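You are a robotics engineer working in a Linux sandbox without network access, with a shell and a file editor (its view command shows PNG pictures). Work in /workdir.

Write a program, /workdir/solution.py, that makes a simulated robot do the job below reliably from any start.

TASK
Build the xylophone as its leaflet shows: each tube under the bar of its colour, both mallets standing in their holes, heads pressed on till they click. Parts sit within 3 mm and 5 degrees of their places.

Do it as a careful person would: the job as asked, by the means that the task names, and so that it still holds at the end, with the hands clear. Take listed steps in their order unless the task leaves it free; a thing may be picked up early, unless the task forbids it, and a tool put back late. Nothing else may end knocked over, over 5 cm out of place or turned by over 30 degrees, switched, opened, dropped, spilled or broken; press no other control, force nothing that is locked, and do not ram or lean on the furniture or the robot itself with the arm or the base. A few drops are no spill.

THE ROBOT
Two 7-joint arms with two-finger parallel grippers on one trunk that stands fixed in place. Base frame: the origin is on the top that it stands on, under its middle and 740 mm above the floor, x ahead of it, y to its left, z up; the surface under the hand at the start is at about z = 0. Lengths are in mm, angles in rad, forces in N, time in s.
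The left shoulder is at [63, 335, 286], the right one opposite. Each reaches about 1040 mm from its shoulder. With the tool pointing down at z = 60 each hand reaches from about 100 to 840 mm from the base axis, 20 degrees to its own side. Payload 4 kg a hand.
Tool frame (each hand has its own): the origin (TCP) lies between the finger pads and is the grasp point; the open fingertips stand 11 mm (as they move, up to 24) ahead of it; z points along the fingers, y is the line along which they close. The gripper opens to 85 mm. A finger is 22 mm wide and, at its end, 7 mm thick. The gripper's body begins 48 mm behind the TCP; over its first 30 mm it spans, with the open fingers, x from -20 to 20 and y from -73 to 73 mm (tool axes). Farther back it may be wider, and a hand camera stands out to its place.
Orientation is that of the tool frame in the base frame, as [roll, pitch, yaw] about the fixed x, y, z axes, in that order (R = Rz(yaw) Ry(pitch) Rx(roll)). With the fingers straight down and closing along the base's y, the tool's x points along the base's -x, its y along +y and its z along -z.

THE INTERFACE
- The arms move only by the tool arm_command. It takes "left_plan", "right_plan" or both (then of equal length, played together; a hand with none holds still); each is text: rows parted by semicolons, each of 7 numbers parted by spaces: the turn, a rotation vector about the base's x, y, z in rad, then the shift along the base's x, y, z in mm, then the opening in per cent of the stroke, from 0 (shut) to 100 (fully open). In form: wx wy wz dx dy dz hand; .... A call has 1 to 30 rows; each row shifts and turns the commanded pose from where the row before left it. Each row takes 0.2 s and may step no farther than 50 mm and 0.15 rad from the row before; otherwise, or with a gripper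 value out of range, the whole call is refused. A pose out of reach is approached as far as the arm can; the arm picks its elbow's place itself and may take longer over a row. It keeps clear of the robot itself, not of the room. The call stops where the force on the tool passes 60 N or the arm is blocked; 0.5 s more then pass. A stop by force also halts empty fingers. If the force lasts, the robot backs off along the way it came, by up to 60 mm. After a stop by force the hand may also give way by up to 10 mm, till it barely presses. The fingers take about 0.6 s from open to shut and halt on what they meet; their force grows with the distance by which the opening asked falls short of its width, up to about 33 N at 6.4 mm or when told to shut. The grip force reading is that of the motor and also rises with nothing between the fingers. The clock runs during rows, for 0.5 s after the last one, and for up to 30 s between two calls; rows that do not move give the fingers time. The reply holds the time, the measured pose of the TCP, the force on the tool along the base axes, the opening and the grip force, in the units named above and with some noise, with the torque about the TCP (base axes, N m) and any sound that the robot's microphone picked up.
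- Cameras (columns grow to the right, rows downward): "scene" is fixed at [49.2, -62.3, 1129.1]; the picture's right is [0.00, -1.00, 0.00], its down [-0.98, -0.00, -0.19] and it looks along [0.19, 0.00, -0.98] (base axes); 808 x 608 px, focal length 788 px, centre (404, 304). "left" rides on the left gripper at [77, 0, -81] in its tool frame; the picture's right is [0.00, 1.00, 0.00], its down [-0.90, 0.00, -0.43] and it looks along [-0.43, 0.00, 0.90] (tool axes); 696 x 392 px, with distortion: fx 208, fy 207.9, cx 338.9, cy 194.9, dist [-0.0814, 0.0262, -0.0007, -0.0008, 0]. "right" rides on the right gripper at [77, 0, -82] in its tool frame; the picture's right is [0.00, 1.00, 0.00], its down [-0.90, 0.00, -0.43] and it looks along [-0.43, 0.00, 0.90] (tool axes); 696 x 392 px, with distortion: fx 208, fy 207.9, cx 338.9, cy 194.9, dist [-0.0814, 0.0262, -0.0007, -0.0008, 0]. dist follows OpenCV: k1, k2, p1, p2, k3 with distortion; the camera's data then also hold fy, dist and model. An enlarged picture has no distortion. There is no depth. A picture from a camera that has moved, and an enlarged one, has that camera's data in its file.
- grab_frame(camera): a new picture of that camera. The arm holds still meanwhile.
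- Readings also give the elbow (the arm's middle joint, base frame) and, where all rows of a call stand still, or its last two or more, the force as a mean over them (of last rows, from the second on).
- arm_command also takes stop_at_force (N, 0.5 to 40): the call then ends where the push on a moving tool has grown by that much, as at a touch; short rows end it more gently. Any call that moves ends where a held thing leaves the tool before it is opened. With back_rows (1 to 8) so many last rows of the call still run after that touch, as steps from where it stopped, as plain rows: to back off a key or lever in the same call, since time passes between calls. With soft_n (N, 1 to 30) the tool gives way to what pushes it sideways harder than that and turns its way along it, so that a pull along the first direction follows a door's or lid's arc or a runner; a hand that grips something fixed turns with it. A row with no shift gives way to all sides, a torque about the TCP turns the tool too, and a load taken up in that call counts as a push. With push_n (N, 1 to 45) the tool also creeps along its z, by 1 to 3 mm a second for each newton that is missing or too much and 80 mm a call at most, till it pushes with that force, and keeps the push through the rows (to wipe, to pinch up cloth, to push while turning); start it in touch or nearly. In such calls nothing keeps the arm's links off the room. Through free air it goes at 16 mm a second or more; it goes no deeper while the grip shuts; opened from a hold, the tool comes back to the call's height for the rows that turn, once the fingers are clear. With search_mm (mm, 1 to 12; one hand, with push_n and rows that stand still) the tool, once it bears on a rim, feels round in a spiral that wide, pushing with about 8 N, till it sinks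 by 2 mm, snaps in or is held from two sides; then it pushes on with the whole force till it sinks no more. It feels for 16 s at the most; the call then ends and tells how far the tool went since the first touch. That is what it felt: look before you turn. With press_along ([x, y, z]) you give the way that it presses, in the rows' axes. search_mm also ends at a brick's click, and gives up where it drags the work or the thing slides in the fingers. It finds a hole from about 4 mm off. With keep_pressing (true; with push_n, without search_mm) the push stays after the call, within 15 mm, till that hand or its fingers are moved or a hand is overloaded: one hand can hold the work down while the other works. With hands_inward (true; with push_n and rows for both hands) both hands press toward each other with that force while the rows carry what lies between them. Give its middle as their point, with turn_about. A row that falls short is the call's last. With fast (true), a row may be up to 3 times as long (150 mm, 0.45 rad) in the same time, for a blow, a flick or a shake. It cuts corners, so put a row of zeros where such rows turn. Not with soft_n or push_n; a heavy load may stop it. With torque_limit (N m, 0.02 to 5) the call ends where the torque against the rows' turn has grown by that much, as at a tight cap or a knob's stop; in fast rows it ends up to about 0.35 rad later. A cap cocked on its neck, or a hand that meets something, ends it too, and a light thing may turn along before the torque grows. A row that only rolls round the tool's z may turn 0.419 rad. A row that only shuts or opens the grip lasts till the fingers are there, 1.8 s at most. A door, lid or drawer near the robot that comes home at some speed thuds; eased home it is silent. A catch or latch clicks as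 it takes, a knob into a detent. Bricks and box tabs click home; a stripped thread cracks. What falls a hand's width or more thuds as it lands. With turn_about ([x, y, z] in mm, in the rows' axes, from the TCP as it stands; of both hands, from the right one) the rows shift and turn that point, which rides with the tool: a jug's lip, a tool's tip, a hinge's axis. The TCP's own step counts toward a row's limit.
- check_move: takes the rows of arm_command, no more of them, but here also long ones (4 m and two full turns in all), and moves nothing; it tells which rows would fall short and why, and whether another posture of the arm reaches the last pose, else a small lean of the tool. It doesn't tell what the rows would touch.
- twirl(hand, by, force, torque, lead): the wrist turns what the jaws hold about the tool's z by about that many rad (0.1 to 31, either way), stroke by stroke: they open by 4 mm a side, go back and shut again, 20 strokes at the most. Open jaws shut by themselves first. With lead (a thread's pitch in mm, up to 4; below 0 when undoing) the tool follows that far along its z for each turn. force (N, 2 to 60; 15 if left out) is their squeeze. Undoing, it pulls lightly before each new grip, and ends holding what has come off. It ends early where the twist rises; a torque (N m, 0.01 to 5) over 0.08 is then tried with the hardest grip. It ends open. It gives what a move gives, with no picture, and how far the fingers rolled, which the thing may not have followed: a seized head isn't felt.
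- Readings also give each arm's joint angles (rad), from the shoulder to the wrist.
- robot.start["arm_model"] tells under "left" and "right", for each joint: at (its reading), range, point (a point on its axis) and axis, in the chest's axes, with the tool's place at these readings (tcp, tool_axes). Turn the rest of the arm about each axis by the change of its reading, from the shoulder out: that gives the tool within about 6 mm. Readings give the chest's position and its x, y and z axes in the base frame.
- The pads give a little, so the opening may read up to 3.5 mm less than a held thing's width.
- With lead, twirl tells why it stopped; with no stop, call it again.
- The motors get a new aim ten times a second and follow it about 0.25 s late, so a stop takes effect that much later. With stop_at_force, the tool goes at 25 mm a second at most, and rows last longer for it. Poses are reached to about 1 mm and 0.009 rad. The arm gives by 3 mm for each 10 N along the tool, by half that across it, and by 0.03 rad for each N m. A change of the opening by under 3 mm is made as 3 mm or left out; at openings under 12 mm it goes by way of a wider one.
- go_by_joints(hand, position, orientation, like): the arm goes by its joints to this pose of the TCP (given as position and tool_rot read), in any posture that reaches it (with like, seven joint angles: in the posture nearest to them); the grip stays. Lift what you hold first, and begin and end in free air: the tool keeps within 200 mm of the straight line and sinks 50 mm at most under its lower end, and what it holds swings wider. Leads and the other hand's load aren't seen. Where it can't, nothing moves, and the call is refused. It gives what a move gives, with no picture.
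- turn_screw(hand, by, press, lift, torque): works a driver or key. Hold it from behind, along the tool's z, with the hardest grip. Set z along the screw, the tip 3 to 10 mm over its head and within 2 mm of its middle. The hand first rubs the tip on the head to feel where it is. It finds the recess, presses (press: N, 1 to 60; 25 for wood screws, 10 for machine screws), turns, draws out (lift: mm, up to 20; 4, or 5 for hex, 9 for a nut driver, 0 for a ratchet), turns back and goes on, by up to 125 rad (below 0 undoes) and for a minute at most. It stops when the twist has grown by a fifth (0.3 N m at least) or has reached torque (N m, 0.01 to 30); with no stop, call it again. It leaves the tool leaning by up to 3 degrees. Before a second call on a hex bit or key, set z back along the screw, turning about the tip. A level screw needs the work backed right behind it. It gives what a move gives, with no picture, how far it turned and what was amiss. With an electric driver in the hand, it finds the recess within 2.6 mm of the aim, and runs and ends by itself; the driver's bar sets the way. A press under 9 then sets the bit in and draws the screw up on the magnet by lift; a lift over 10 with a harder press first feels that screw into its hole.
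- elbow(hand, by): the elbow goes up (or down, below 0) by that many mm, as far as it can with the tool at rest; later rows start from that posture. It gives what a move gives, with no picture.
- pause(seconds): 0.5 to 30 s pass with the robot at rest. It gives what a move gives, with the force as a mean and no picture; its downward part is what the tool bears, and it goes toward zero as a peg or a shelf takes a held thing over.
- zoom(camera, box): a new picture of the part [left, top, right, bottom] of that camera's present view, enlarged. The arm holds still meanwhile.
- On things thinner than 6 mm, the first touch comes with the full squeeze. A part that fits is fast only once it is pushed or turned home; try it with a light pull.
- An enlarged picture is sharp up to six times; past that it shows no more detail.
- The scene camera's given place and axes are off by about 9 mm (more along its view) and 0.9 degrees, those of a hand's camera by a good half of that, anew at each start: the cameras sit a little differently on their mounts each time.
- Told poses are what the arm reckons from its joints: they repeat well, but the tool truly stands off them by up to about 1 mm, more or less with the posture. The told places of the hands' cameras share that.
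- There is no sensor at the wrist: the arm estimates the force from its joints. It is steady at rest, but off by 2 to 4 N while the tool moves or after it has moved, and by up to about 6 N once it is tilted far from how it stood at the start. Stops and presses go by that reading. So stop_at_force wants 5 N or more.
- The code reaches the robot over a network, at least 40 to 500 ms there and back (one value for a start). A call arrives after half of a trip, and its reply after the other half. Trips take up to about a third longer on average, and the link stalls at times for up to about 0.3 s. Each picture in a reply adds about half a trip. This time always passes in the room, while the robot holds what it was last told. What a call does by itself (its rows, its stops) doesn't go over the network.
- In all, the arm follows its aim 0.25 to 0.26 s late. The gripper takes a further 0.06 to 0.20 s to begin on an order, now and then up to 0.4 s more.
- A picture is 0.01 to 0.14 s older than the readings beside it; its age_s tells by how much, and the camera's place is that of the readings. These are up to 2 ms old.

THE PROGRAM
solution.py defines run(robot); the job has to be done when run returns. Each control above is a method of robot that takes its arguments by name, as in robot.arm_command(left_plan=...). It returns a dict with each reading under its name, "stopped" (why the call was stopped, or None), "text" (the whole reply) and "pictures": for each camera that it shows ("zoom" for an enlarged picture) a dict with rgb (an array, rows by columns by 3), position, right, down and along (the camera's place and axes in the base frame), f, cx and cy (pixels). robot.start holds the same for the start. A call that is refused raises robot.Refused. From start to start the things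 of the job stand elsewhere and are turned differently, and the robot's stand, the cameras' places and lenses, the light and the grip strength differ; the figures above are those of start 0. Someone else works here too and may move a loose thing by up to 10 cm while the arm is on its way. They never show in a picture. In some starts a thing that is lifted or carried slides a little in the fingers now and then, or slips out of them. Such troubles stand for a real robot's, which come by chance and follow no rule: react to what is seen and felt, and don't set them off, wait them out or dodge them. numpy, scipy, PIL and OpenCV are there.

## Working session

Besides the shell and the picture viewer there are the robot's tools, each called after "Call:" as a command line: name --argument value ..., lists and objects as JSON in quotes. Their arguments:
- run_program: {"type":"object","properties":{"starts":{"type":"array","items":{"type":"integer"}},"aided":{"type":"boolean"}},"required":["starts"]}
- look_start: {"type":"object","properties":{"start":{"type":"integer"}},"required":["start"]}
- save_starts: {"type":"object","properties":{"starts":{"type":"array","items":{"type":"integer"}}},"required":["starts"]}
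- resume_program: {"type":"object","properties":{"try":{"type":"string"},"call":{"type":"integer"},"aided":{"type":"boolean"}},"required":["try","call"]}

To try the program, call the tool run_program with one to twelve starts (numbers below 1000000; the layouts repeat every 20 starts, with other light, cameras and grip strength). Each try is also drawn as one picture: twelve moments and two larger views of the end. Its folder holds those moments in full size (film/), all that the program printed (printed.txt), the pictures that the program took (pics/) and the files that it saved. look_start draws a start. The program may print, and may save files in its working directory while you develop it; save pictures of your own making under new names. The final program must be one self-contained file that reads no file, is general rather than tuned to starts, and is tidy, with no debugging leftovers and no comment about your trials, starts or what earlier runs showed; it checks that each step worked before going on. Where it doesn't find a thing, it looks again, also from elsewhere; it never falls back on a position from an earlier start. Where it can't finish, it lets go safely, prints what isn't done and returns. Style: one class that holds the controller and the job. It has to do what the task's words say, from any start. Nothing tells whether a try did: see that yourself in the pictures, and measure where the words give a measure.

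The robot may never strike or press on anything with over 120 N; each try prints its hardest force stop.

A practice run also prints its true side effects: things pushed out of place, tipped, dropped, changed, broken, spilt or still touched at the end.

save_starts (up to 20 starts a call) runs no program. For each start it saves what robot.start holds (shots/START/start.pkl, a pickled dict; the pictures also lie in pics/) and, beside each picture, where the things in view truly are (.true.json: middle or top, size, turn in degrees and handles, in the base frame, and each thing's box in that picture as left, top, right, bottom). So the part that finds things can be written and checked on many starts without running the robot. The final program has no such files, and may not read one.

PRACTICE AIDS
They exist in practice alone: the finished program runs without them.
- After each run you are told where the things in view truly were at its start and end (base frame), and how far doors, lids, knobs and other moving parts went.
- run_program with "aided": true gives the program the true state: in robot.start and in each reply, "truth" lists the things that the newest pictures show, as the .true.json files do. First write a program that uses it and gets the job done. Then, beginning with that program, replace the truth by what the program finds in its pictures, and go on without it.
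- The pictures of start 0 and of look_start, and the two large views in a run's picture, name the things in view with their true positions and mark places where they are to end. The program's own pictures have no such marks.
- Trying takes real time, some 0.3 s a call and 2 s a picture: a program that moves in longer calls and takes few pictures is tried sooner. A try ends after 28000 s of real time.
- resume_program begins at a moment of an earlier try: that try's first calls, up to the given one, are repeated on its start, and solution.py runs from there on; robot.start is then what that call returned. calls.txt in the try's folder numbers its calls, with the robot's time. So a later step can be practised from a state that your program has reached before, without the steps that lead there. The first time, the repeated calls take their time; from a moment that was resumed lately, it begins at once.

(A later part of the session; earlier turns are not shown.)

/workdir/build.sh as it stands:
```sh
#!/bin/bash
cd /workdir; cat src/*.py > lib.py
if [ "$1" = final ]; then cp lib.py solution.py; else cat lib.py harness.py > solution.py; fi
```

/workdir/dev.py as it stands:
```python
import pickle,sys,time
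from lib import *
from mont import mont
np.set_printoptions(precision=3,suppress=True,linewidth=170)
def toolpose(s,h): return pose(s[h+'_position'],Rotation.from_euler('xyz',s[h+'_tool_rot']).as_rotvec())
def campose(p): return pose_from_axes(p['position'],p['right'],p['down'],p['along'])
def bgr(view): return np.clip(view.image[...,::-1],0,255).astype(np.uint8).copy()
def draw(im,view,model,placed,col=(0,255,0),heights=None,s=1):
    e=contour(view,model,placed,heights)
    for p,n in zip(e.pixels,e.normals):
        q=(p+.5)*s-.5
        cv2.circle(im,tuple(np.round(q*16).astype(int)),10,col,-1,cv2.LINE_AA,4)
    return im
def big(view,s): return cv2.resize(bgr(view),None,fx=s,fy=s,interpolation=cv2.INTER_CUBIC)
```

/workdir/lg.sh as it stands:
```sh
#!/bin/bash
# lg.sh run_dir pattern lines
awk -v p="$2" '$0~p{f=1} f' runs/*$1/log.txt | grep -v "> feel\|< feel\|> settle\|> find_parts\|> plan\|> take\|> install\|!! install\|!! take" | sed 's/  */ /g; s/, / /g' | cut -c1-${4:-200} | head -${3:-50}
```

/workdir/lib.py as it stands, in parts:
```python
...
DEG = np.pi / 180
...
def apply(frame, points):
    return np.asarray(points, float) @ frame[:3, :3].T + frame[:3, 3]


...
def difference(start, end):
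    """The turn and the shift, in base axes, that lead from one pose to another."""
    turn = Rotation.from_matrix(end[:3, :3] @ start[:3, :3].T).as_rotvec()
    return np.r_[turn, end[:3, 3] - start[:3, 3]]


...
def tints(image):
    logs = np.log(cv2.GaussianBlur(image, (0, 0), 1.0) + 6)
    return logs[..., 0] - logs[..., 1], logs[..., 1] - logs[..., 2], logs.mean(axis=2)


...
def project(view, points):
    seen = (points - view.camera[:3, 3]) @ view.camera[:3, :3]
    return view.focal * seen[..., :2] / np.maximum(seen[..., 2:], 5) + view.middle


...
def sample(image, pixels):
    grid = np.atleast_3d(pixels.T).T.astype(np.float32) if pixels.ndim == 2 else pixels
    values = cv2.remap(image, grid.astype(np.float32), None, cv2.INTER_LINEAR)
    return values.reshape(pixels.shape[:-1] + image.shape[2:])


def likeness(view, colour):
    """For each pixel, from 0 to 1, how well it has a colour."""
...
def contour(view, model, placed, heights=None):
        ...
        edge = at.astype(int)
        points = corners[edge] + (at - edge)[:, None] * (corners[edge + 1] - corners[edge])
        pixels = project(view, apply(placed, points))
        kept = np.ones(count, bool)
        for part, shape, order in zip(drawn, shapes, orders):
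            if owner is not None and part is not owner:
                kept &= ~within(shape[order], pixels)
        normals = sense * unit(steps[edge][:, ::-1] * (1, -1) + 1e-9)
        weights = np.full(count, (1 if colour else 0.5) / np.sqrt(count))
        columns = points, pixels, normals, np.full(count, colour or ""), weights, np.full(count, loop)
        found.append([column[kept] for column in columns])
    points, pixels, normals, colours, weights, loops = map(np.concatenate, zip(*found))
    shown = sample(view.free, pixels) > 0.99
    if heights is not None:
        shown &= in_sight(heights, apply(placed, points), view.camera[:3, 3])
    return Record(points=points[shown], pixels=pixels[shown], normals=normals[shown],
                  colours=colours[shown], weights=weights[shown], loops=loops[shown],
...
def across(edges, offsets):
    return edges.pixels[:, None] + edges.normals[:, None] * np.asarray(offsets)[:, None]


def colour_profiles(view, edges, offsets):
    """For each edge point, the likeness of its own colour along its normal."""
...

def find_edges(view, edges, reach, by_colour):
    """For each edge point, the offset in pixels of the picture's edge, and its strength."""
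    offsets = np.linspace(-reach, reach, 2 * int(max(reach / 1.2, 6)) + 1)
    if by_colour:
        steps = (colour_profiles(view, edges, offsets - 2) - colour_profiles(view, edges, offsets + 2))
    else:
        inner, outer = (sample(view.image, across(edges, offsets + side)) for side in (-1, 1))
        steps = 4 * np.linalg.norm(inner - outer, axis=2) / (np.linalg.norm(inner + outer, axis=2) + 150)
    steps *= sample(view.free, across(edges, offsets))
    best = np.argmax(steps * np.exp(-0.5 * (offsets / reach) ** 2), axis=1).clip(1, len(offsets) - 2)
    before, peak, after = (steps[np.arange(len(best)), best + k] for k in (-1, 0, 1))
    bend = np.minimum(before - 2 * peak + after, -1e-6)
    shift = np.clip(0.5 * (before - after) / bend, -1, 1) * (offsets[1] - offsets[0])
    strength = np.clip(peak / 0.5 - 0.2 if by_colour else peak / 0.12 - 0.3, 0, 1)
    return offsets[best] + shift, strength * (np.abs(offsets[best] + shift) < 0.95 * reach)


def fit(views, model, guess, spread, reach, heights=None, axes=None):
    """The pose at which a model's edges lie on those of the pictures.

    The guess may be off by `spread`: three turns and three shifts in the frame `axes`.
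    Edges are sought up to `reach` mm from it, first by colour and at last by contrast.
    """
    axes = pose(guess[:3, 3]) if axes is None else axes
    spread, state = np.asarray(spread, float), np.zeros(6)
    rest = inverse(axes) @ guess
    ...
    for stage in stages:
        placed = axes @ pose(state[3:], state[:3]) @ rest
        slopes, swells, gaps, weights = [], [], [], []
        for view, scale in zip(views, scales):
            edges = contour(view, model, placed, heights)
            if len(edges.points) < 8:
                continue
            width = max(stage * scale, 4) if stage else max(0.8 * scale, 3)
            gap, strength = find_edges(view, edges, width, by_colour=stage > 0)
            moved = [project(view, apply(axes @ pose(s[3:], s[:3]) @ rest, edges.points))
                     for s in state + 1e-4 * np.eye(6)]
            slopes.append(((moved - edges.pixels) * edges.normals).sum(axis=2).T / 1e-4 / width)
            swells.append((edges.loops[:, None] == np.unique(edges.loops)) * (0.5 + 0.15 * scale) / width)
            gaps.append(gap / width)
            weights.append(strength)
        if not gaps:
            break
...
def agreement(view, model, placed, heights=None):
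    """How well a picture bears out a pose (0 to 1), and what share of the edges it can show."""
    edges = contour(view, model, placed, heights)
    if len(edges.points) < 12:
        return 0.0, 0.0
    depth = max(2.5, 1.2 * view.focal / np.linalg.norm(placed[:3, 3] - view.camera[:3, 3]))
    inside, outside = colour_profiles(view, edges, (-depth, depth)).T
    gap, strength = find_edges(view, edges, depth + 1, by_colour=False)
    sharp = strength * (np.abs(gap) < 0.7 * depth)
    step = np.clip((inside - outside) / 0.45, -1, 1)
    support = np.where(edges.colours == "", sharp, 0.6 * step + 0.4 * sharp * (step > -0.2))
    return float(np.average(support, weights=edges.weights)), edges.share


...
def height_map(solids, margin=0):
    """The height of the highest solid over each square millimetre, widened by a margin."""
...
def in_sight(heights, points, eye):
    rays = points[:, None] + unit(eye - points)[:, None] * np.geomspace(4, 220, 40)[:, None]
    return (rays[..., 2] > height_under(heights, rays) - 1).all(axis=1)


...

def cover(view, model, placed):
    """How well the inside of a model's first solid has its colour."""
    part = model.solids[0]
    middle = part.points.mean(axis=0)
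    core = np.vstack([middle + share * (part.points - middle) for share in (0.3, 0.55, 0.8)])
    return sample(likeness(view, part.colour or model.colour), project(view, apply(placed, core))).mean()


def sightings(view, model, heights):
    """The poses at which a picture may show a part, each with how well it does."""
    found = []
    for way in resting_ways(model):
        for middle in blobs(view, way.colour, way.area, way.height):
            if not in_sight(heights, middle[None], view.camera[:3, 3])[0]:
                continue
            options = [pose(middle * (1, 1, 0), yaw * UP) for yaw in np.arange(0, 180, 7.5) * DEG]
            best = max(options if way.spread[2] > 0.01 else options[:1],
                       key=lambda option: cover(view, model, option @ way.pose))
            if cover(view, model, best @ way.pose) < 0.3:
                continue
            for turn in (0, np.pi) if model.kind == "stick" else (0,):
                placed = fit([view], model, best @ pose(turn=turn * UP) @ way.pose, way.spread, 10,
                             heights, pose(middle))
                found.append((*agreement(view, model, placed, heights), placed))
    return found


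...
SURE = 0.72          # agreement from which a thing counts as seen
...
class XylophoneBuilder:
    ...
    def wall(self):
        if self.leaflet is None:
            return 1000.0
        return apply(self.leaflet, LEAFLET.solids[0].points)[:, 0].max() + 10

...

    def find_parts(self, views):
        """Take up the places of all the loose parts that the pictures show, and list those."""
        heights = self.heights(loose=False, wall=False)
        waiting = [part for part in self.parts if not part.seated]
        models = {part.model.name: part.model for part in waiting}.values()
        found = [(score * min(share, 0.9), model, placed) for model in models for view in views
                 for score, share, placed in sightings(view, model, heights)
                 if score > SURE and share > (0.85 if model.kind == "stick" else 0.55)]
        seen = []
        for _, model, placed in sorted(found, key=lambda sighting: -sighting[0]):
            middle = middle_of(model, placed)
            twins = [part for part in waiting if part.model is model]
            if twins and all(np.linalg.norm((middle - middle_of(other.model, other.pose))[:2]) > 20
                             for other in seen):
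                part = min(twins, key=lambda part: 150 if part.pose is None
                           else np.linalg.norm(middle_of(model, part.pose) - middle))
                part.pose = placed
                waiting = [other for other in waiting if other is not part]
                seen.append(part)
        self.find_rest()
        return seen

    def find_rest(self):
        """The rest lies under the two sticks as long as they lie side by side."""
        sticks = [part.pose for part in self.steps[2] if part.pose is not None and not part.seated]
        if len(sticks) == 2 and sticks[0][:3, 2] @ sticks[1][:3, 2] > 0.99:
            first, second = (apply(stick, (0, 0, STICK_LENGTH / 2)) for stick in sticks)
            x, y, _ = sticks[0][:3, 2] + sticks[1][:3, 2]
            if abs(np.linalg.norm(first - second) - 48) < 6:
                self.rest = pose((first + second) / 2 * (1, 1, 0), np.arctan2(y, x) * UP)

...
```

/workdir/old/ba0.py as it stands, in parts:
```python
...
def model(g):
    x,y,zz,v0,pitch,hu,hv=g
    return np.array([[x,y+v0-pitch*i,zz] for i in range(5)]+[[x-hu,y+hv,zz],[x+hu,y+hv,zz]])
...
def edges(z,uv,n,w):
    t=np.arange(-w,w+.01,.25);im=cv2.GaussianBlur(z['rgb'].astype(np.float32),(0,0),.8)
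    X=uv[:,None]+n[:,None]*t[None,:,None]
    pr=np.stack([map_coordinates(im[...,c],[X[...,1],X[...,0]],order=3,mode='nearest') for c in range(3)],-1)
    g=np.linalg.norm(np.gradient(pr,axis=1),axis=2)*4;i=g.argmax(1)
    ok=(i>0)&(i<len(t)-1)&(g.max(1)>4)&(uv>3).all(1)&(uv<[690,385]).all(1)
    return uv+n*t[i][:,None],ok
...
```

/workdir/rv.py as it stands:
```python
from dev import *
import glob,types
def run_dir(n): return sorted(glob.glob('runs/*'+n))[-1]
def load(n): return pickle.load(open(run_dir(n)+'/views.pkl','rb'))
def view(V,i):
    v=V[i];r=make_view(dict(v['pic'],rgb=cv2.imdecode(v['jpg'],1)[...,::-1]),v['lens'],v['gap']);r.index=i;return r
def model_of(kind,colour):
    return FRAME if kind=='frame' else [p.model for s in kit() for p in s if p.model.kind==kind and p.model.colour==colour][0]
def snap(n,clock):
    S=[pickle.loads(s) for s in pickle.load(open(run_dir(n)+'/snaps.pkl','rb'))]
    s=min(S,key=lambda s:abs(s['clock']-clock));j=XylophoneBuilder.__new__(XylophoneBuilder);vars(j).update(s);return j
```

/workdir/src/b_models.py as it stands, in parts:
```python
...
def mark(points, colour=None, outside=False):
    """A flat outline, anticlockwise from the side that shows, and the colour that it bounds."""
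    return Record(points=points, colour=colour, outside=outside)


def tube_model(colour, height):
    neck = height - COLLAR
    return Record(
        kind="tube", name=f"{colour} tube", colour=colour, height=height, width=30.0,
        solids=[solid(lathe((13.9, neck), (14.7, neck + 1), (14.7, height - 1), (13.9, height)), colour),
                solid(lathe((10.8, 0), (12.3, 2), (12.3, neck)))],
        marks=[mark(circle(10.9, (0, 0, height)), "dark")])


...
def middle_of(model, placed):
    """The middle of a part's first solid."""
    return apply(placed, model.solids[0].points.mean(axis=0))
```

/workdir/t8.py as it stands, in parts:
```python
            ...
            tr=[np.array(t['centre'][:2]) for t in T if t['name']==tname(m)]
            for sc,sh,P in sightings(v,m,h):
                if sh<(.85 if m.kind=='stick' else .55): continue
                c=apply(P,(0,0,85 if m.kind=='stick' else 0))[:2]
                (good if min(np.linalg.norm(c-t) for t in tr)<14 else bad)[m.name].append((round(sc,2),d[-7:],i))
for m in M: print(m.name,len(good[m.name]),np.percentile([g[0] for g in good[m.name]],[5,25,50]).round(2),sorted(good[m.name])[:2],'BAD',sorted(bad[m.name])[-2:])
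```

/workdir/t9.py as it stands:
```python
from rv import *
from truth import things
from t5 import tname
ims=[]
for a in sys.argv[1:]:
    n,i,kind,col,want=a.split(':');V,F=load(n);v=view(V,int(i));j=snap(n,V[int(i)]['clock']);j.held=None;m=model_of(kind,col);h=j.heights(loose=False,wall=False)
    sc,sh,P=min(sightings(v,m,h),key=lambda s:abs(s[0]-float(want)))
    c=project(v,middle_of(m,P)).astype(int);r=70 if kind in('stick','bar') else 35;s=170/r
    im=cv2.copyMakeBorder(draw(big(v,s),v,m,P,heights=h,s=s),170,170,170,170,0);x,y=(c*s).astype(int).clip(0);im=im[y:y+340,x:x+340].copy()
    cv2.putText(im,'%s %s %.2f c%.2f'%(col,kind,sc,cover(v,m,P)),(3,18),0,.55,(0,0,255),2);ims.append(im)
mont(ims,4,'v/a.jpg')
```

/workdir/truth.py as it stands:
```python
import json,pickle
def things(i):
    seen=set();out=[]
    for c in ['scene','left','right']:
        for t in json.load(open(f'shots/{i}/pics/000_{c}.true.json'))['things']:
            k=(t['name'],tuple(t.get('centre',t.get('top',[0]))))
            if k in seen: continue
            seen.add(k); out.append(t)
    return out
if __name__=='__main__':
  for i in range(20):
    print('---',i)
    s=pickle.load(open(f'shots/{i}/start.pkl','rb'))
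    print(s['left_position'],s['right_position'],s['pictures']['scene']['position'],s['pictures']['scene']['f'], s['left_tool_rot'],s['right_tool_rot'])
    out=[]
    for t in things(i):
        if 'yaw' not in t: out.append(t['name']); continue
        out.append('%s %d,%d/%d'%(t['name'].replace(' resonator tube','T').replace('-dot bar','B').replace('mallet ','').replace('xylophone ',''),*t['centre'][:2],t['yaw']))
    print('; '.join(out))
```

View /workdir/v/a.jpg

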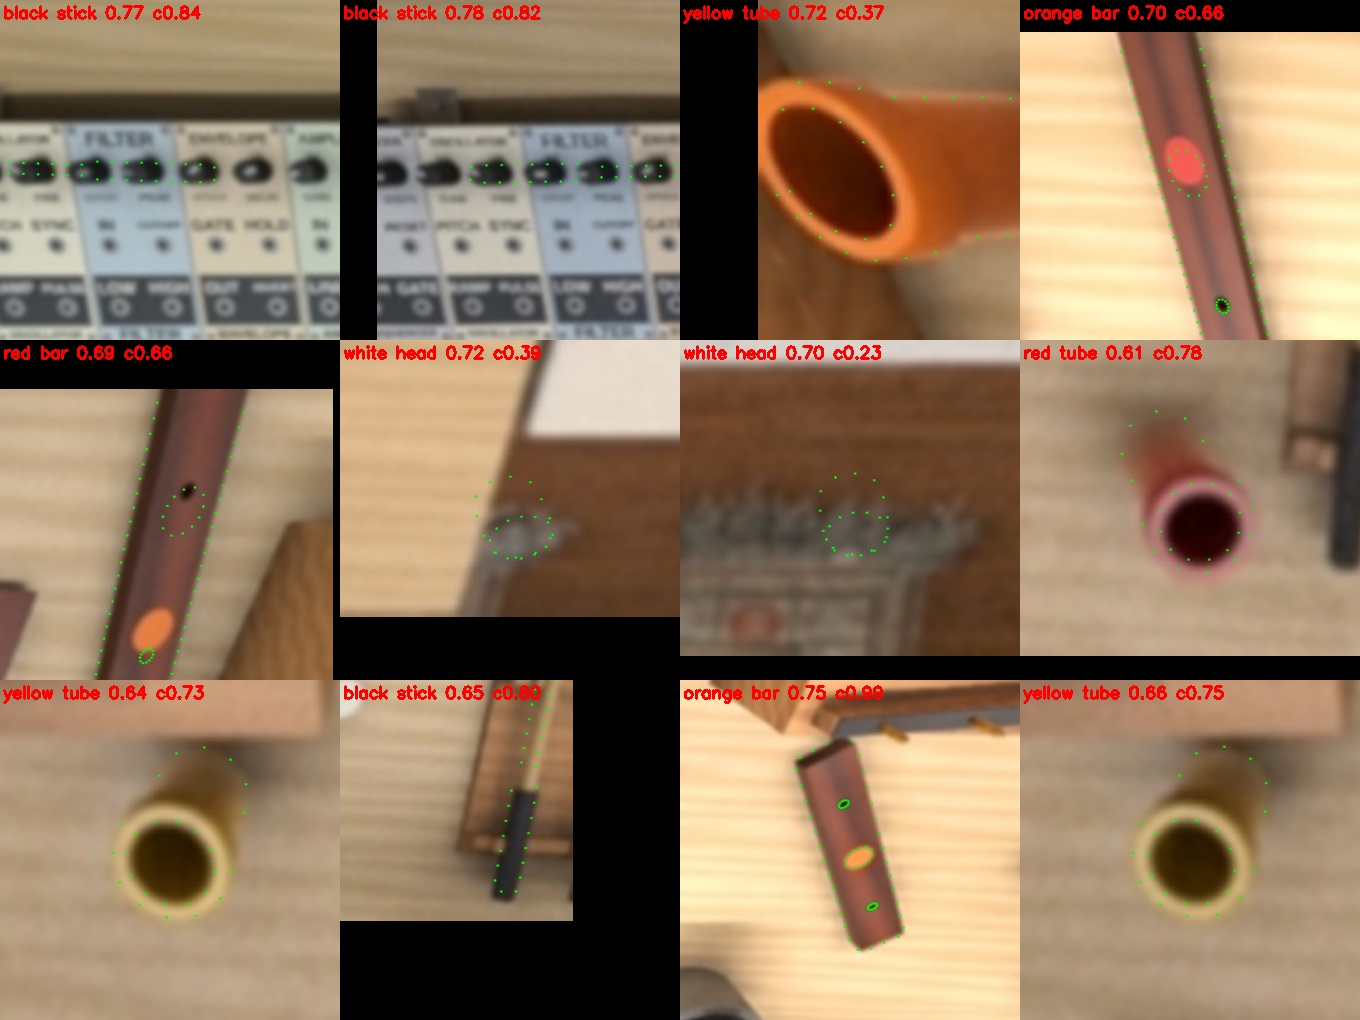

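```bash
cd /workdir && cat > ed.py <<'EOF'
def sub(f,a,b):
    s=open(f).read();assert a in s,(f,a);open(f,'w').write(s.replace(a,b,1))
def between(f,a,b,new):
    s=open(f).read();i=s.index(a);j=s.index(b,i) if b else len(s);open(f,'w').write(s[:i]+new+s[j:])
G,M,C,H,S,P,J=['src/'+n+'.py' for n in 'a_geometry b_models c_vision d_map d_search e_paths f_job'.split()]
EOF
python - <<'EOF'
from ed import *
sub(C,'weights = np.full(count, (1 if colour else 0.5) / np.sqrt(count))','weights = np.full(count, (0.5 if not colour else 1 if owner else 1.5) / np.sqrt(count))')
between(C,'def find_edges','def fit(','''def find_edges(view, edges, reach, by_colour=False, by_contrast=True):
    """For each edge point, the offset in pixels of the picture's edge, and its strength."""
    offsets = np.linspace(-reach, reach, 2 * int(max(reach / 1.2, 6)) + 1)
    inner, outer = (sample(view.image, across(edges, offsets + side)) for side in (-1, 1))
    steps = np.linalg.norm(inner - outer, axis=2) / (np.linalg.norm(inner + outer, axis=2) + 150)
    steps *= 33 * by_contrast
    if by_colour:
        inner, outer = (colour_profiles(view, edges, offsets + side) for side in (-2, 2))
        steps = np.where(edges.colours[:, None] == "", steps, 2 * (inner - outer))
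    steps *= sample(view.free, across(edges, offsets))
    best = np.argmax(steps * np.exp(-0.5 * (offsets / reach) ** 2), axis=1).clip(1, len(offsets) - 2)
    before, peak, after = (steps[np.arange(len(best)), best + k] for k in (-1, 0, 1))
    bend = np.minimum(before - 2 * peak + after, -1e-6)
    gaps = offsets[best] + np.clip(0.5 * (before - after) / bend, -1, 1) * (offsets[1] - offsets[0])
    return gaps, np.clip(peak - 0.25, 0, 1) * (np.abs(gaps) < 0.95 * reach)


''')
sub(C,'''            gap, strength = find_edges(view, edges, width, by_colour=stage > 0)''','''            gap, strength = find_edges(view, edges, width, by_colour=stage > 0, by_contrast=stage < 3)''')
sub(C,'find_edges(view, edges, depth + 1, by_colour=False)','find_edges(view, edges, depth + 1)')
between(S,'def cover','def sightings','''def cover(view, model, placed):
    """How well a part's main solid and its coloured marks are filled with their colours."""
    fills = []
    for part in [model.solids[0], *model.marks]:
        if part.colour not in (None, "dark"):
            middle = part.points.mean(axis=0)
            core = np.vstack([middle + share * (part.points - middle) for share in (0.3, 0.55, 0.8)])
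            fills.append(sample(likeness(view, part.colour), project(view, apply(placed, core))).mean())
    return min(fills)


''')
sub(S,'''                found.append((*agreement(view, model, placed, heights), placed))''','''                score, share = agreement(view, model, placed, heights)
                found.append((score * min(1, cover(view, model, placed) / 0.65), share, placed))''')
EOF
./build.sh; python t8.py '011_*' | sed "s/'//g; s/tart//g"
```

```text
red tube 24 [0.65 0.87 0.91] [(0.5, 120, 7), (0.62, 120, 6)] BAD [(0.37, 120, 5), (np.float32(0.48), 120, 5)]
orange tube 21 [0.81 0.86 0.92] [(0.81, 124, 6), (0.81, 124, 19)] BAD [(np.float32(0.44), 127, 4), (0.55, 126, 2)]
yellow tube 28 [0.45 0.84 0.88] [(0.43, 120, 50), (0.45, 120, 7)] BAD [(np.float32(0.45), 127, 7), (np.float32(0.48), 126, 2)]
green tube 45 [0.85 0.89 0.92] [(0.32, 124, 7), (0.83, 127, 7)] BAD [(np.float32(0.29), 126, 4), (np.float32(0.4), 124, 5)]
blue tube 31 [0.87 0.91 0.92] [(0.82, 127, 6), (0.87, 120, 40)] BAD [(0.42, 124, 6), (0.55, 127, 6)]
red bar 34 [0.92 0.96 0.97] [(0.9, 126, 43), (0.91, 127, 2)] BAD [(np.float32(0.5), 126, 1), (np.float32(0.51), 126, 36)]
orange bar 45 [0.38 0.9  0.98] [(np.float32(0.26), 120, 61), (np.float32(0.36), 120, 31)] BAD [(np.float32(0.39), 124, 0), (np.float32(0.41), 120, 5)]
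yellow bar 27 [0.91 0.97 0.98] [(0.85, 126, 48), (0.9, 124, 2)] BAD [(np.float32(0.19), 127, 14), (np.float32(0.2), 127, 14)]
green bar 44 [0.88 0.96 0.97] [(np.float32(0.74), 127, 1), (0.87, 124, 24)] BAD []
blue bar 40 [0.85 0.95 0.99] [(np.float32(0.64), 124, 2), (np.float32(0.65), 124, 1)] BAD [(0.99, 127, 68), (0.99, 127, 69)]
mallet stick 90 [0.77 0.86 0.91] [(0.69, 120, 49), (0.73, 120, 6)] BAD [(0.78, 120, 1), (0.79, 127, 66)]
mallet head 85 [0.88 0.92 0.94] [(0.81, 127, 44), (0.86, 120, 29)] BAD [(0.68, 127, 19), (0.78, 127, 64)]
```

```bash
cd /workdir && python t9.py 011_start120:50:tube:yellow:.43 011_start120:61:bar:orange:.26 011_start120:31:bar:orange:.36 011_start124:2:bar:blue:.64 011_start124:7:tube:green:.32 011_start120:7:tube:red:.5 011_start127:66:stick:black:.79 011_start127:64:head:white:.78; python - <<'EOF'
from rv import *
for n,i,kind,col,want in (('011_start120',61,'bar','orange',.26),('011_start120',31,'bar','orange',.36),('011_start124',2,'bar','blue',.64),('011_start127',1,'bar','green',.74)):
    V,F=load(n);v=view(V,i);m=model_of(kind,col);sc,sh,P=min(sightings(v,m,height_map([])),key=lambda s:abs(s[0]-want))
    p=project(v,apply(P,[(0,0,12),(30,0,12)]));r,y,b=tints(v.image);print(n,i,sample(v.image,p).round(),sample(r,p)-v.lens.cast[0],sample(y,p)-v.lens.cast[1],v.lens.cast)
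EOF
```

```text
011_start120 61 [[87. 52. 42.]
 [74. 47. 38.]] [0.456 0.406] [0.233 0.212] [ 0.021 -0.034]
011_start120 31 [[79. 40. 25.]
 [85. 56. 40.]] [0.54  0.352] [0.393 0.327] [ 0.021 -0.034]
011_start124 2 [[ 77. 106. 161.]
 [100.  73.  64.]] [-0.272  0.289] [-0.417  0.096] [0.006 0.023]
011_start127 1 [[143. 214. 145.]
 [210. 151. 140.]] [-0.375  0.305] [0.37  0.082] [ 0.009 -0.003]
```

View /workdir/v/a.jpg

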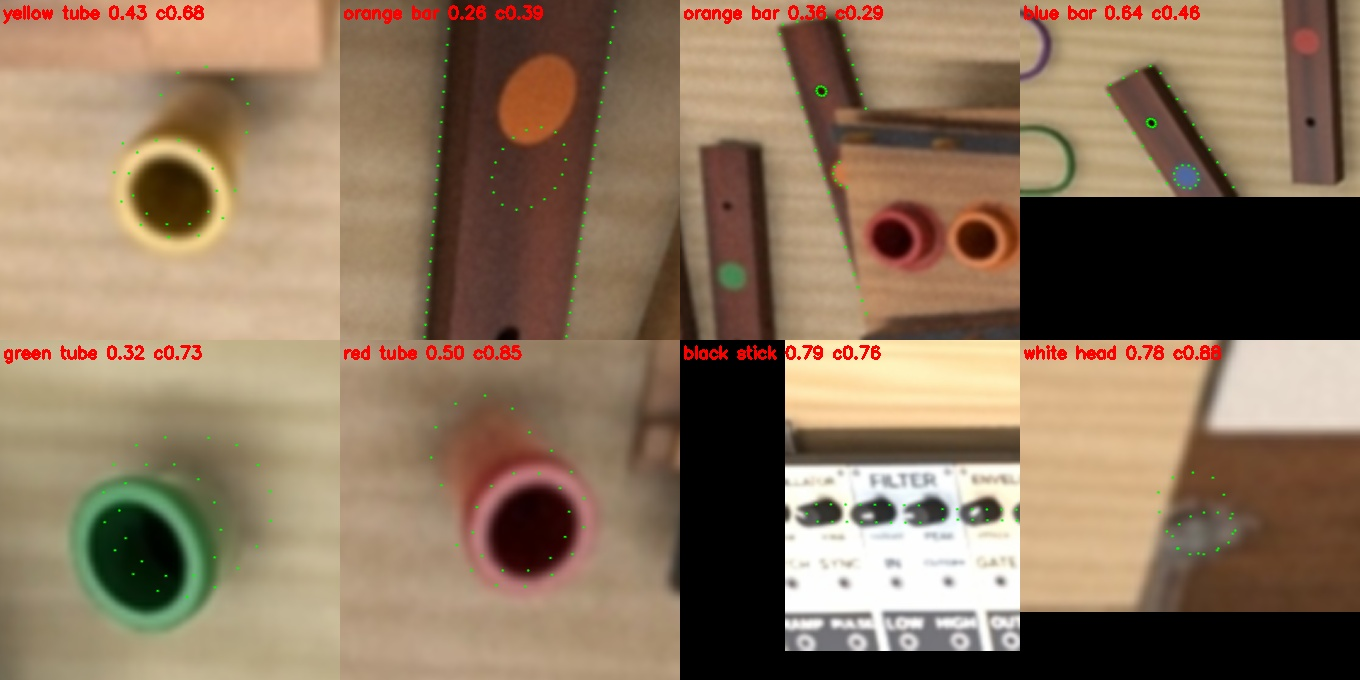

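```bash
cd /workdir && python - <<'EOF'
from ed import *
sub(M,'(13.9, height)), colour),','(13.9, height))),')
between(S,'def cover','def sightings','''def cover(view, model, placed):
    """How well a part's main solid and its coloured marks are filled with their colours."""
    fills = []
    for part in [model.solids[0], *(mark for mark in model.marks if mark.colour == model.colour)]:
        middle = part.points.mean(axis=0)
        core = np.vstack([middle + share * (part.points - middle) for share in (0.3, 0.55, 0.8)])
        pixels = project(view, apply(placed, core))
        fills.append(np.average(sample(likeness(view, part.colour or model.colour), pixels),
                                weights=sample(view.free, pixels) + 1e-3))
    return float(min(fills))


''')
sub(S,'''            if not in_sight(''','''            if middle[0] < -60 or not in_sight(''')
between(J,'    def find_parts','    def find_rest','''    def find_parts(self, views):
        """Take up the places of all the loose parts that the pictures show, and list those."""
        heights = self.heights(loose=False, wall=False)
        waiting = [part for part in self.parts if not part.seated]
        models = {part.model.name: part.model for part in waiting}.values()
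        found = [(score, share, model, placed) for model in models for view in views
                 for score, share, placed in sightings(view, model, heights)
                 if share > (0.85 if model.kind == "stick" else 0.55)]
        seen = []
        for score, _, model, placed in sorted(found, key=lambda item: -item[0] * min(item[1], 0.9)):
            def distance(part):
                if part.pose is None:
                    return 150
                return np.linalg.norm((middle_of(part.model, part.pose) - middle_of(model, placed))[:2])

            twins = [part for part in waiting if part.model is model]
            if not twins or any(distance(part) < 20 for part in seen):
                continue
            part = min(twins, key=distance)
            if score > (SURE if part.pose is None else SURE - 0.1 if distance(part) < 12 else SURE + 0.1):
                part.pose = placed
                waiting = [other for other in waiting if other is not part]
                seen.append(part)
        self.find_rest()
        return seen

''')
s=open('t8.py').read()
s=s.replace("            for sc,sh,P in sightings(v,m,h):\n","            got=[]\n            for sc,sh,P in sorted(sightings(v,m,h),key=lambda a:-a[0]):\n").replace("                (good if","                if any(np.linalg.norm(c-o)<20 for o in got): continue\n                got.append(c)\n                (good if")
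open('t8.py','w').write(s)
EOF
./build.sh; python t8.py '011_*' | sed "s/'//g; s/tart//g"
```

```text
red tube 24 [0.77 0.84 0.88] [(0.73, 120, 7), (0.77, 127, 7)] BAD [(0.5, 124, 4), (0.53, 120, 5)]
orange tube 21 [0.77 0.85 0.88] [(0.76, 126, 6), (0.77, 124, 6)] BAD [(0.51, 120, 7), (0.61, 126, 2)]
yellow tube 28 [0.73 0.8  0.87] [(0.71, 126, 3), (0.73, 120, 32)] BAD [(0.52, 126, 4), (0.54, 126, 2)]
green tube 38 [0.79 0.88 0.88] [(0.77, 127, 6), (0.78, 127, 7)] BAD [(0.35, 120, 43), (0.45, 124, 5)]
blue tube 29 [0.83 0.85 0.88] [(0.75, 127, 6), (0.83, 120, 40)] BAD [(0.45, 127, 5), (0.49, 127, 6)]
red bar 34 [0.92 0.96 0.97] [(0.9, 126, 43), (0.91, 127, 2)] BAD [(0.5, 126, 1), (0.51, 126, 36)]
orange bar 43 [0.42 0.93 0.98] [(0.36, 120, 31), (0.4, 120, 40)] BAD [(0.46, 127, 19), (0.48, 127, 14)]
yellow bar 27 [0.91 0.97 0.98] [(0.85, 126, 48), (0.9, 124, 2)] BAD [(0.25, 126, 4), (0.32, 120, 35)]
green bar 44 [0.9  0.96 0.98] [(0.87, 124, 24), (0.88, 126, 53)] BAD [(0.15, 126, 1), (0.21, 120, 35)]
blue bar 40 [0.89 0.95 0.99] [(0.88, 126, 53), (0.88, 127, 54)] BAD [(0.99, 127, 69), (1.0, 127, 67)]
mallet stick 90 [0.77 0.87 0.91] [(0.69, 120, 49), (0.73, 120, 6)] BAD [(0.78, 120, 1), (0.79, 127, 66)]
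mallet head 85 [0.7  0.89 0.92] [(0.62, 120, 3), (0.65, 120, 37)] BAD [(0.53, 120, 1), (0.62, 126, 40)]
```

Call:
run_program --starts '[120,124,126,127]' --aided true

```text
start 120: the program ran to its end; ended at 636 s after 458 calls; force stops 0; side effects: xylo head1 is still touched; picture: runs/012_start120/film.png
truly, at the start (base frame, mm): red resonator tube middle [317.0, -357.0, 37.0], turned -146.0 degrees; red-dot bar middle [351.0, 202.0, 6.0], turned -90.0 degrees; orange resonator tube middle [182.0, -164.0, 33.0], turned 13.0 degrees; orange-dot bar middle [404.0, 72.0, 6.0], turned -80.0 degrees; yellow resonator tube middle [278.0, -203.0, 29.0], turned 1.0 degrees; yellow-dot bar middle [501.0, 320.0, 6.0], turned -74.0 degrees; green resonator tube middle [205.0, -76.0, 24.0], turned -167.0 degrees; green-dot bar middle [342.0, 150.0, 6.0], turned -95.0 degrees; blue resonator tube middle [480.0, -178.0, 21.0], turned 116.0 degrees; blue-dot bar middle [398.0, 249.0, 6.0], turned -89.0 degrees; mallet stick middle [371.0, -416.0, 19.0], turned -93.0 degrees; mallet stick middle [368.0, -464.0, 19.0], turned -94.0 degrees; mallet head middle [413.0, -296.0, 12.0], turned -75.0 degrees; mallet head middle [488.0, -480.0, 12.0], turned -35.0 degrees; stick rest middle [370.0, -440.0, 10.0], turned -94.0 degrees; xylophone leaflet middle [615.0, -120.0, 133.0], turned -91.0 degrees
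truly, at the end (base frame, mm): red resonator tube middle [378.0, -5.0, 51.0], turned -100.0 degrees; red-dot bar middle [379.0, -4.0, 100.0], turned 90.0 degrees; orange resonator tube middle [378.0, -47.0, 55.0], turned 15.0 degrees; orange-dot bar middle [379.0, -48.0, 100.0], turned -90.0 degrees; yellow resonator tube middle [378.0, -89.0, 59.0], turned 30.0 degrees; yellow-dot bar middle [377.0, -89.0, 100.0], turned -90.0 degrees; green resonator tube middle [378.0, -131.0, 64.0], turned -165.0 degrees; green-dot bar middle [378.0, -132.0, 100.0], turned -90.0 degrees; blue resonator tube middle [378.0, -173.0, 67.0], turned 145.0 degrees; blue-dot bar middle [377.0, -173.0, 100.0], turned -90.0 degrees; mallet stick middle [410.0, -224.0, 116.0], turned 136.0 degrees; mallet stick middle [347.0, -224.0, 116.0], turned 153.0 degrees; mallet head middle [410.0, -225.0, 199.0], turned 2.0 degrees; mallet head middle [345.0, -225.0, 268.0], turned -6.0 degrees; xylophone frame middle [378.0, -110.0, 57.0], turned -90.0 degrees; xylophone leaflet middle [615.0, -120.0, 133.0], turned -91.0 degrees
truly, parts that move: brown pizza-style box right front ear turns from 90 (shut) to 0 (open) degrees: -0 at the start, -0 to -0 on the way, -0 at the end; brown pizza-style box inner wall turns from 90 (shut) to 0 (open) degrees: -0 at the start, -0 to -0 on the way, -0 at the end; brown pizza-style box left front ear turns from 90 (shut) to 0 (open) degrees: -0 at the start, -0 to -0 on the way, -0 at the end; brown pizza-style box wall top turns from 90 (shut) to 0 (open) degrees: -0 at the start, -0 to -0 on the way, -0 at the end
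the right hand did not get there
the mallet head is not where it was
CRASH ^^
  File "solution.py", line 949, in shift_frame
    part.pose = frame @ inverse(self.frame) @ part.pose
                ~~~~~~~~~~~~~~~~~~~~~~~~~~~~^~~~~~~~~~~
ValueError: matmul: Input operand 1 does not have enough dimensions (has 0, gufunc core with signature (n?,k),(k,m?)->(n?,m?) requires 1)

start 124: the program ran to its end; ended at 581 s after 405 calls; force stops 0; side effects: xylo head0 is still touched; picture: runs/012_start124/film.png
truly, at the start (base frame, mm): red resonator tube middle [432.0, -223.0, 37.0], turned 6.0 degrees; red-dot bar middle [357.0, 345.0, 6.0], turned -93.0 degrees; orange resonator tube middle [358.0, -236.0, 33.0], turned 99.0 degrees; orange-dot bar middle [82.0, 120.0, 6.0], turned 112.0 degrees; yellow resonator tube middle [223.0, 101.0, 29.0], turned 71.0 degrees; yellow-dot bar middle [478.0, 469.0, 6.0], turned -84.0 degrees; green resonator tube middle [368.0, -154.0, 24.0], turned -15.0 degrees; green-dot bar middle [255.0, 239.0, 6.0], turned 116.0 degrees; blue resonator tube middle [129.0, 19.0, 21.0], turned -148.0 degrees; blue-dot bar middle [268.0, 432.0, 6.0], turned -64.0 degrees; mallet stick middle [411.0, -297.0, 19.0], turned -96.0 degrees; mallet stick middle [406.0, -346.0, 19.0], turned -96.0 degrees; mallet head middle [186.0, -115.0, 12.0], turned -112.0 degrees; mallet head middle [235.0, -148.0, 12.0], turned -107.0 degrees; xylophone leaflet middle [570.0, 51.0, 133.0], turned -89.0 degrees; xylophone frame middle [328.0, 40.0, 57.0], turned -90.0 degrees
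truly, at the end (base frame, mm): red resonator tube middle [328.0, 145.0, 51.0], turned 36.0 degrees; red-dot bar middle [329.0, 144.0, 100.0], turned -90.0 degrees; orange resonator tube middle [327.0, 103.0, 55.0], turned 104.0 degrees; orange-dot bar middle [329.0, 103.0, 100.0], turned 90.0 degrees; yellow resonator tube middle [328.0, 61.0, 59.0], turned 23.0 degrees; yellow-dot bar middle [329.0, 61.0, 100.0], turned -90.0 degrees; green resonator tube middle [327.0, 19.0, 64.0], turned -15.0 degrees; green-dot bar middle [329.0, 19.0, 100.0], turned 89.0 degrees; blue resonator tube middle [328.0, -22.0, 67.0], turned -106.0 degrees; blue-dot bar middle [329.0, -23.0, 100.0], turned -91.0 degrees; mallet stick middle [295.0, -74.0, 116.0], turned -125.0 degrees; mallet stick middle [360.0, -75.0, 116.0], turned -176.0 degrees; mallet head middle [296.0, -74.0, 268.0], turned -96.0 degrees; mallet head middle [360.0, -75.0, 199.0], turned -168.0 degrees; xylophone frame middle [328.0, 40.0, 57.0], turned -90.0 degrees; xylophone leaflet middle [570.0, 51.0, 133.0], turned -89.0 degrees
truly, parts that move: brown pizza-style box right side turns from 90 (shut) to 0 (open) degrees: 0 at the start, 0 to 0 on the way, 0 at the end; brown pizza-style box left side turns from 90 (shut) to 0 (open) degrees: 0 at the start, 0 to 0 on the way, 0 at the end; brown pizza-style box front wall turns from 90 (shut) to 0 (open) degrees: -0 at the start, -0 to -0 on the way, -0 at the end; brown pizza-style box left front ear turns from 90 (shut) to 0 (open) degrees: -0 at the start, -0 to -0 on the way, -0 at the end
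the right hand did not get there
the mallet head is not where it was
CRASH ^^
  File "solution.py", line 949, in shift_frame
    part.pose = frame @ inverse(self.frame) @ part.pose
                ~~~~~~~~~~~~~~~~~~~~~~~~~~~~^~~~~~~~~~~
ValueError: matmul: Input operand 1 does not have enough dimensions (has 0, gufunc core with signature (n?,k),(k,m?)->(n?,m?) requires 1)

start 126: the program ran to its end; ended at 576 s after 427 calls; force stops 0; side effects: xylo head1 is still touched; picture: runs/012_start126/film.png
truly, at the start (base frame, mm): red resonator tube middle [372.0, -349.0, 37.0], turned 121.0 degrees; red-dot bar middle [410.0, 192.0, 6.0], turned -92.0 degrees; orange resonator tube middle [407.0, -296.0, 33.0], turned 99.0 degrees; orange-dot bar middle [411.0, 83.0, 6.0], turned -89.0 degrees; yellow resonator tube middle [272.0, -74.0, 29.0], turned 39.0 degrees; yellow-dot bar middle [406.0, 304.0, 6.0], turned -87.0 degrees; green resonator tube middle [207.0, -166.0, 24.0], turned 46.0 degrees; green-dot bar middle [367.0, 137.0, 6.0], turned -86.0 degrees; blue resonator tube middle [487.0, 6.0, 21.0], turned -142.0 degrees; blue-dot bar middle [379.0, 249.0, 6.0], turned -85.0 degrees; mallet stick middle [433.0, -431.0, 19.0], turned -83.0 degrees; mallet stick middle [439.0, -479.0, 19.0], turned -83.0 degrees; mallet head middle [538.0, -366.0, 12.0], turned 46.0 degrees; mallet head middle [324.0, -508.0, 12.0], turned -94.0 degrees; xylophone leaflet middle [632.0, -110.0, 133.0], turned -90.0 degrees; xylophone frame middle [378.0, -110.0, 57.0], turned -90.0 degrees
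truly, at the end (base frame, mm): red resonator tube middle [379.0, -5.0, 51.0], turned 167.0 degrees; red-dot bar middle [378.0, -6.0, 100.0], turned -90.0 degrees; orange resonator tube middle [379.0, -47.0, 55.0], turned 173.0 degrees; orange-dot bar middle [379.0, -47.0, 100.0], turned -89.0 degrees; yellow resonator tube middle [378.0, -90.0, 59.0], turned 72.0 degrees; yellow-dot bar middle [379.0, -89.0, 100.0], turned -90.0 degrees; green resonator tube middle [378.0, -131.0, 64.0], turned 46.0 degrees; green-dot bar middle [379.0, -131.0, 100.0], turned -90.0 degrees; blue resonator tube middle [378.0, -173.0, 67.0], turned -131.0 degrees; blue-dot bar middle [378.0, -173.0, 100.0], turned -90.0 degrees; mallet stick middle [347.0, -224.0, 116.0], turned 176.0 degrees; mallet stick middle [410.0, -224.0, 116.0], turned 140.0 degrees; mallet head middle [409.0, -224.0, 199.0], turned 1.0 degrees; mallet head middle [345.0, -226.0, 268.0], turned -33.0 degrees; xylophone frame middle [378.0, -110.0, 57.0], turned -90.0 degrees; xylophone leaflet middle [632.0, -110.0, 133.0], turned -90.0 degrees
truly, parts that move: brown pizza-style box right front ear turns from 90 (shut) to 0 (open) degrees: -0 at the start, -0 to -0 on the way, -0 at the end; brown pizza-style box inner wall turns from 90 (shut) to 0 (open) degrees: -0 at the start, -0 to -0 on the way, -0 at the end; brown pizza-style box left front ear turns from 90 (shut) to 0 (open) degrees: -0 at the start, -0 to -0 on the way, -0 at the end
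the yellow tube has been moved
the right hand did not get there
the mallet head is not where it was
CRASH ^^
  File "solution.py", line 949, in shift_frame
    part.pose = frame @ inverse(self.frame) @ part.pose
                ~~~~~~~~~~~~~~~~~~~~~~~~~~~~^~~~~~~~~~~
ValueError: matmul: Input operand 1 does not have enough dimensions (has 0, gufunc core with signature (n?,k),(k,m?)->(n?,m?) requires 1)

start 127: the program ran to its end; ended at 677 s after 408 calls; force stops 0; side effects: xylo head1 is still touched; picture: runs/012_start127/film.png
truly, at the start (base frame, mm): red resonator tube middle [376.0, -258.0, 37.0], turned -170.0 degrees; red-dot bar middle [438.0, 239.0, 6.0], turned -90.0 degrees; orange resonator tube middle [193.0, -420.0, 33.0], turned -157.0 degrees; orange-dot bar middle [151.0, -65.0, 6.0], turned 127.0 degrees; yellow resonator tube middle [142.0, -205.0, 29.0], turned 12.0 degrees; yellow-dot bar middle [450.0, 364.0, 6.0], turned -92.0 degrees; green resonator tube middle [300.0, -272.0, 24.0], turned 161.0 degrees; green-dot bar middle [258.0, 127.0, 6.0], turned -73.0 degrees; blue resonator tube middle [576.0, -337.0, 21.0], turned 102.0 degrees; blue-dot bar middle [237.0, 261.0, 6.0], turned -90.0 degrees; mallet stick middle [339.0, -373.0, 19.0], turned -76.0 degrees; mallet stick middle [350.0, -420.0, 19.0], turned -77.0 degrees; mallet head middle [212.0, -192.0, 12.0], turned 59.0 degrees; mallet head middle [221.0, -291.0, 12.0], turned -43.0 degrees; xylophone leaflet middle [535.0, -77.0, 133.0], turned -84.0 degrees; stick rest middle [344.0, -396.0, 10.0], turned -76.0 degrees
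truly, at the end (base frame, mm): red resonator tube middle [328.0, 45.0, 51.0], turned -153.0 degrees; red-dot bar middle [327.0, 45.0, 100.0], turned 90.0 degrees; orange resonator tube middle [328.0, 2.0, 55.0], turned 42.0 degrees; orange-dot bar middle [328.0, 2.0, 100.0], turned 90.0 degrees; yellow resonator tube middle [328.0, -39.0, 59.0], turned 24.0 degrees; yellow-dot bar middle [329.0, -40.0, 100.0], turned -90.0 degrees; green resonator tube middle [328.0, -80.0, 64.0], turned 173.0 degrees; green-dot bar middle [329.0, -82.0, 100.0], turned -90.0 degrees; blue resonator tube middle [328.0, -123.0, 67.0], turned -155.0 degrees; blue-dot bar middle [329.0, -124.0, 100.0], turned -90.0 degrees; mallet stick middle [297.0, -174.0, 116.0], turned 178.0 degrees; mallet stick middle [362.0, -175.0, 116.0], turned 107.0 degrees; mallet head middle [364.0, -177.0, 199.0], turned 135.0 degrees; mallet head middle [296.0, -176.0, 267.0], turned -28.0 degrees; xylophone frame middle [328.0, -60.0, 57.0], turned -90.0 degrees; xylophone leaflet middle [542.0, -74.0, 133.0], turned -83.0 degrees
truly, parts that move: brown pizza-style box front wall turns from 90 (shut) to 0 (open) degrees: -0 at the start, -0 to -0 on the way, -0 at the end; brown pizza-style box wall top turns from 90 (shut) to 0 (open) degrees: -0 at the start, -0 to -0 on the way, -0 at the end; brown pizza-style box left front ear turns from 90 (shut) to 0 (open) degrees: -0 at the start, -0 to -0 on the way, -0 at the end; brown pizza-style box inner wall turns from 90 (shut) to 0 (open) degrees: -0 at the start, -0 to -0 on the way, -0 at the end
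the left hand did not get there
the mallet head is not where it was
CRASH ^^
  File "solution.py", line 949, in shift_frame
    part.pose = frame @ inverse(self.frame) @ part.pose
                ~~~~~~~~~~~~~~~~~~~~~~~~~~~~^~~~~~~~~~~
ValueError: matmul: Input operand 1 does not have enough dimensions (has 0, gufunc core with signature (n?,k),(k,m?)->(n?,m?) requires 1)
```

```bash
cd /workdir && ./lg.sh 012_start127 "insert mallet head" 22 260;  ./lg.sh 012_start120 "insert mallet head" 22 260 | tail -12; grep -n "#" runs/012_start127/log.txt | awk '{for(i=1;i<=NF;i++) if($i=="F"){f=$(i+1) $(i+2) $(i+3); gsub(/[][]/,"",f); split(f,a,","); if(a[1]^2+a[2]^2>16) print}}' | sed 's/  */ /g; s/, / /g'| cut -c1-170 | head; python - <<'EOF'
from rv import *
V,F=load('012_start127');print([(f[0],f[1]) for f in F if f[1]=='follow_stick'])
j=snap('012_start127',300);print(apply(j.leaflet,(96.5,0,133)),difference(np.eye(4),j.leaflet)[2]/DEG,j.wall())
EOF
```

```text
 577.5 > insert mallet head
 577.5 > travel <359.8 -174.4 289.2|-45 0>
 577.5 #348 arm l 18 [359.6 -173.9 289.4] F [0.3 -0.6 -2.4] gap 24.8 q 0.9 0.7 -0.2 0.9 0.2 1.6 -0.3 
 582.2 TRUE mallet head [360.0 -173.0 268.0] 135.0 0
 582.2 fit measure_grip head view89 at [ 359.8 -175.3 256.2] d [ 0. -0. 0.] [-0. -0. 0.] agree 0.56 0.56
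 582.2 fit measure_grip head view89 at [ 359.5 -174.9 257. ] d [0.013 0.013 0. ] [-0.3 0.4 0.8] agree 0.63 0.47
 582.2 fit follow_frame frame view89 at [326.8 -61.6 -0.1] d [ 0. -0. 0.003] [-0.6 -2.1 -0. ] agree 0.77 0.10
 582.2 fit follow_stick stick view89 at [ 359.6 -176.5 30.9] d [-0.004 0.001 -0. ] [ 0.1 -0. 0. ] agree 0.71 0.62
 582.2 #350 arm l 3 [359.9 -175.1 263.9] F [1.6 0.1 -2.0] gap 24.8 q 0.9 0.7 -0.2 0.9 0.2 1.5 -0.3 
 584.1 TRUE mallet head [360.0 -175.0 242.0] 135.0 0
 584.1 fit measure_grip head view90 at [ 359.8 -177.2 230.6] d [-0. 0. 0.] [-0.4 -0.4 0. ] agree 0.54 0.54
 584.1 fit measure_grip head view90 at [ 359.8 -176.3 231.3] d [ 0.01 0.011 -0. ] [-0.3 0.5 0.7] agree 0.59 0.47
 584.1 fit follow_frame frame view90 at [327.1 -61.8 -0.1] d [ 0. -0. -0.] [ 0.2 -0.1 -0. ] agree 0.82 0.07
 584.1 fit follow_stick stick view90 at [ 360. -176.5 30.9] d [ 0.001 -0.002 0. ] [0.2 0.1 0. ] agree 0.79 0.58
 584.1 > enter mallet head <360.2 -175.6 234.2|-44 0>
 584.1 #352 arm l 3 [360.4 -175.1 238.6] F [-0.1 -0.3 -2.2] gap 24.8 q 0.9 0.7 -0.2 1.0 0.2 1.4 -0.3 
 586.0 #353 arm l 6 {'stop_at_force': 8.0} [360.6 -175.8 229.4] F [-0.2 -1.9 1.6] gap 24.8 q 0.9 0.7 -0.2 1.0 0.2 1.4 -0.3 
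 587.9 #354 arm l 2 [360.4 -175.6 234.6] F [-0.1 0.0 -2.7] gap 24.8 q 0.9 0.7 -0.2 1.0 0.2 1.4 -0.3 
 589.1 #355 arm l 2 [358.5 -173.5 237.9] F [1.0 -1.0 -2.9] gap 24.8 q 0.9 0.7 -0.2 1.0 0.2 1.4 -0.3 
 590.2 #356 arm l 6 {'stop_at_force': 8.0} [358.5 -174.0 233.9] F [0.5 0.3 -1.4] gap 24.8 q 0.9 0.7 -0.2 1.1 0.2 1.4 -0.3 stopped in row 6 (left hand): 
 592.4 #357 arm l 2 [358.6 -173.8 239.5] F [0.3 0.8 -3.1] gap 24.8 q 0.9 0.7 -0.2 1.0 0.2 1.4 -0.4 
 593.5 #358 arm l 2 [361.6 -176.7 237.3] F [0.0 0.7 -2.4] gap 24.8 q 0.9 0.8 -0.2 1.0 0.2 1.4 -0.3 
 539.1 fit measure_grip head view91 at [ 410.5 -223.5 231.6] d [-0.001 -0. -0. ] [-0. 0. 0.] agree 0.51 0.54
 539.1 fit measure_grip head view91 at [ 410.6 -223.6 232.3] d [-0.003 0.009 0. ] [ 0.1 -0. 0.7] agree 0.55 0.49
 539.1 fit follow_frame frame view91 at [ 377. -109.6 0. ] d [ 0. -0. 0.001] [-0.1 0.1 -0. ] agree 0.91 0.09
 539.1 fit follow_stick stick view91 at [ 409.6 -224.3 31. ] d [ 0.001 -0. 0. ] [ 0. 0.2 -0. ] agree 0.84 0.62
 539.1 > enter mallet head <410.7 -223.3 234.4|15 0>
 539.1 #382 arm r 3 [410.8 -223.2 238.5] F [1.6 -0.4 -0.6] gap 24.8 q -0.2 0.3 -0.6 1.8 0.2 1.1 -0.2 
 540.6 #383 arm r 6 {'stop_at_force': 8.0} [412.2 -223.4 229.5] F [-0.4 -0.6 5.1] gap 24.8 q -0.2 0.3 -0.6 1.8 0.2 1.1 -0.2 
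 542.4 #384 arm r 2 [412.3 -223.3 234.9] F [0.7 -1.9 0.9] gap 24.8 q -0.2 0.3 -0.6 1.8 0.2 1.1 -0.2 
 543.4 #385 arm r 2 [408.9 -223.7 238.9] F [2.0 -2.0 -0.2] gap 24.8 q -0.2 0.3 -0.6 1.8 0.2 1.1 -0.2 
 544.3 #386 arm r 6 {'stop_at_force': 8.0} [409.2 -223.6 234.3] F [0.3 -2.3 0.6] gap 24.8 q -0.2 0.3 -0.6 1.8 0.2 1.1 -0.2 stopped in row 6 (right hand): 
 546.1 #387 arm r 2 [409.2 -223.7 239.4] F [0.2 -1.5 -1.6] gap 24.8 q -0.2 0.3 -0.6 1.8 0.2 1.1 -0.2 
 547.1 #388 arm r 2 [412.0 -223.5 238.2] F [-0.1 -1.3 -0.5] gap 24.8 q -0.2 0.3 -0.6 1.8 0.2 1.1 -0.2 
474: 435.8 #265 arm l 2 {'stop_at_force': 8.0} [334.9 -124.4 131.1] F [1.8 3.8 -1.7] gap 28.1 q 0.7 0.9 -0.3 1.2 -0.1 1.3 -0.9 
[(89, 'follow_stick'), (90, 'follow_stick')]
[534.539 -78.548 132.978] 6.108942964824082 662.8392020283272
```

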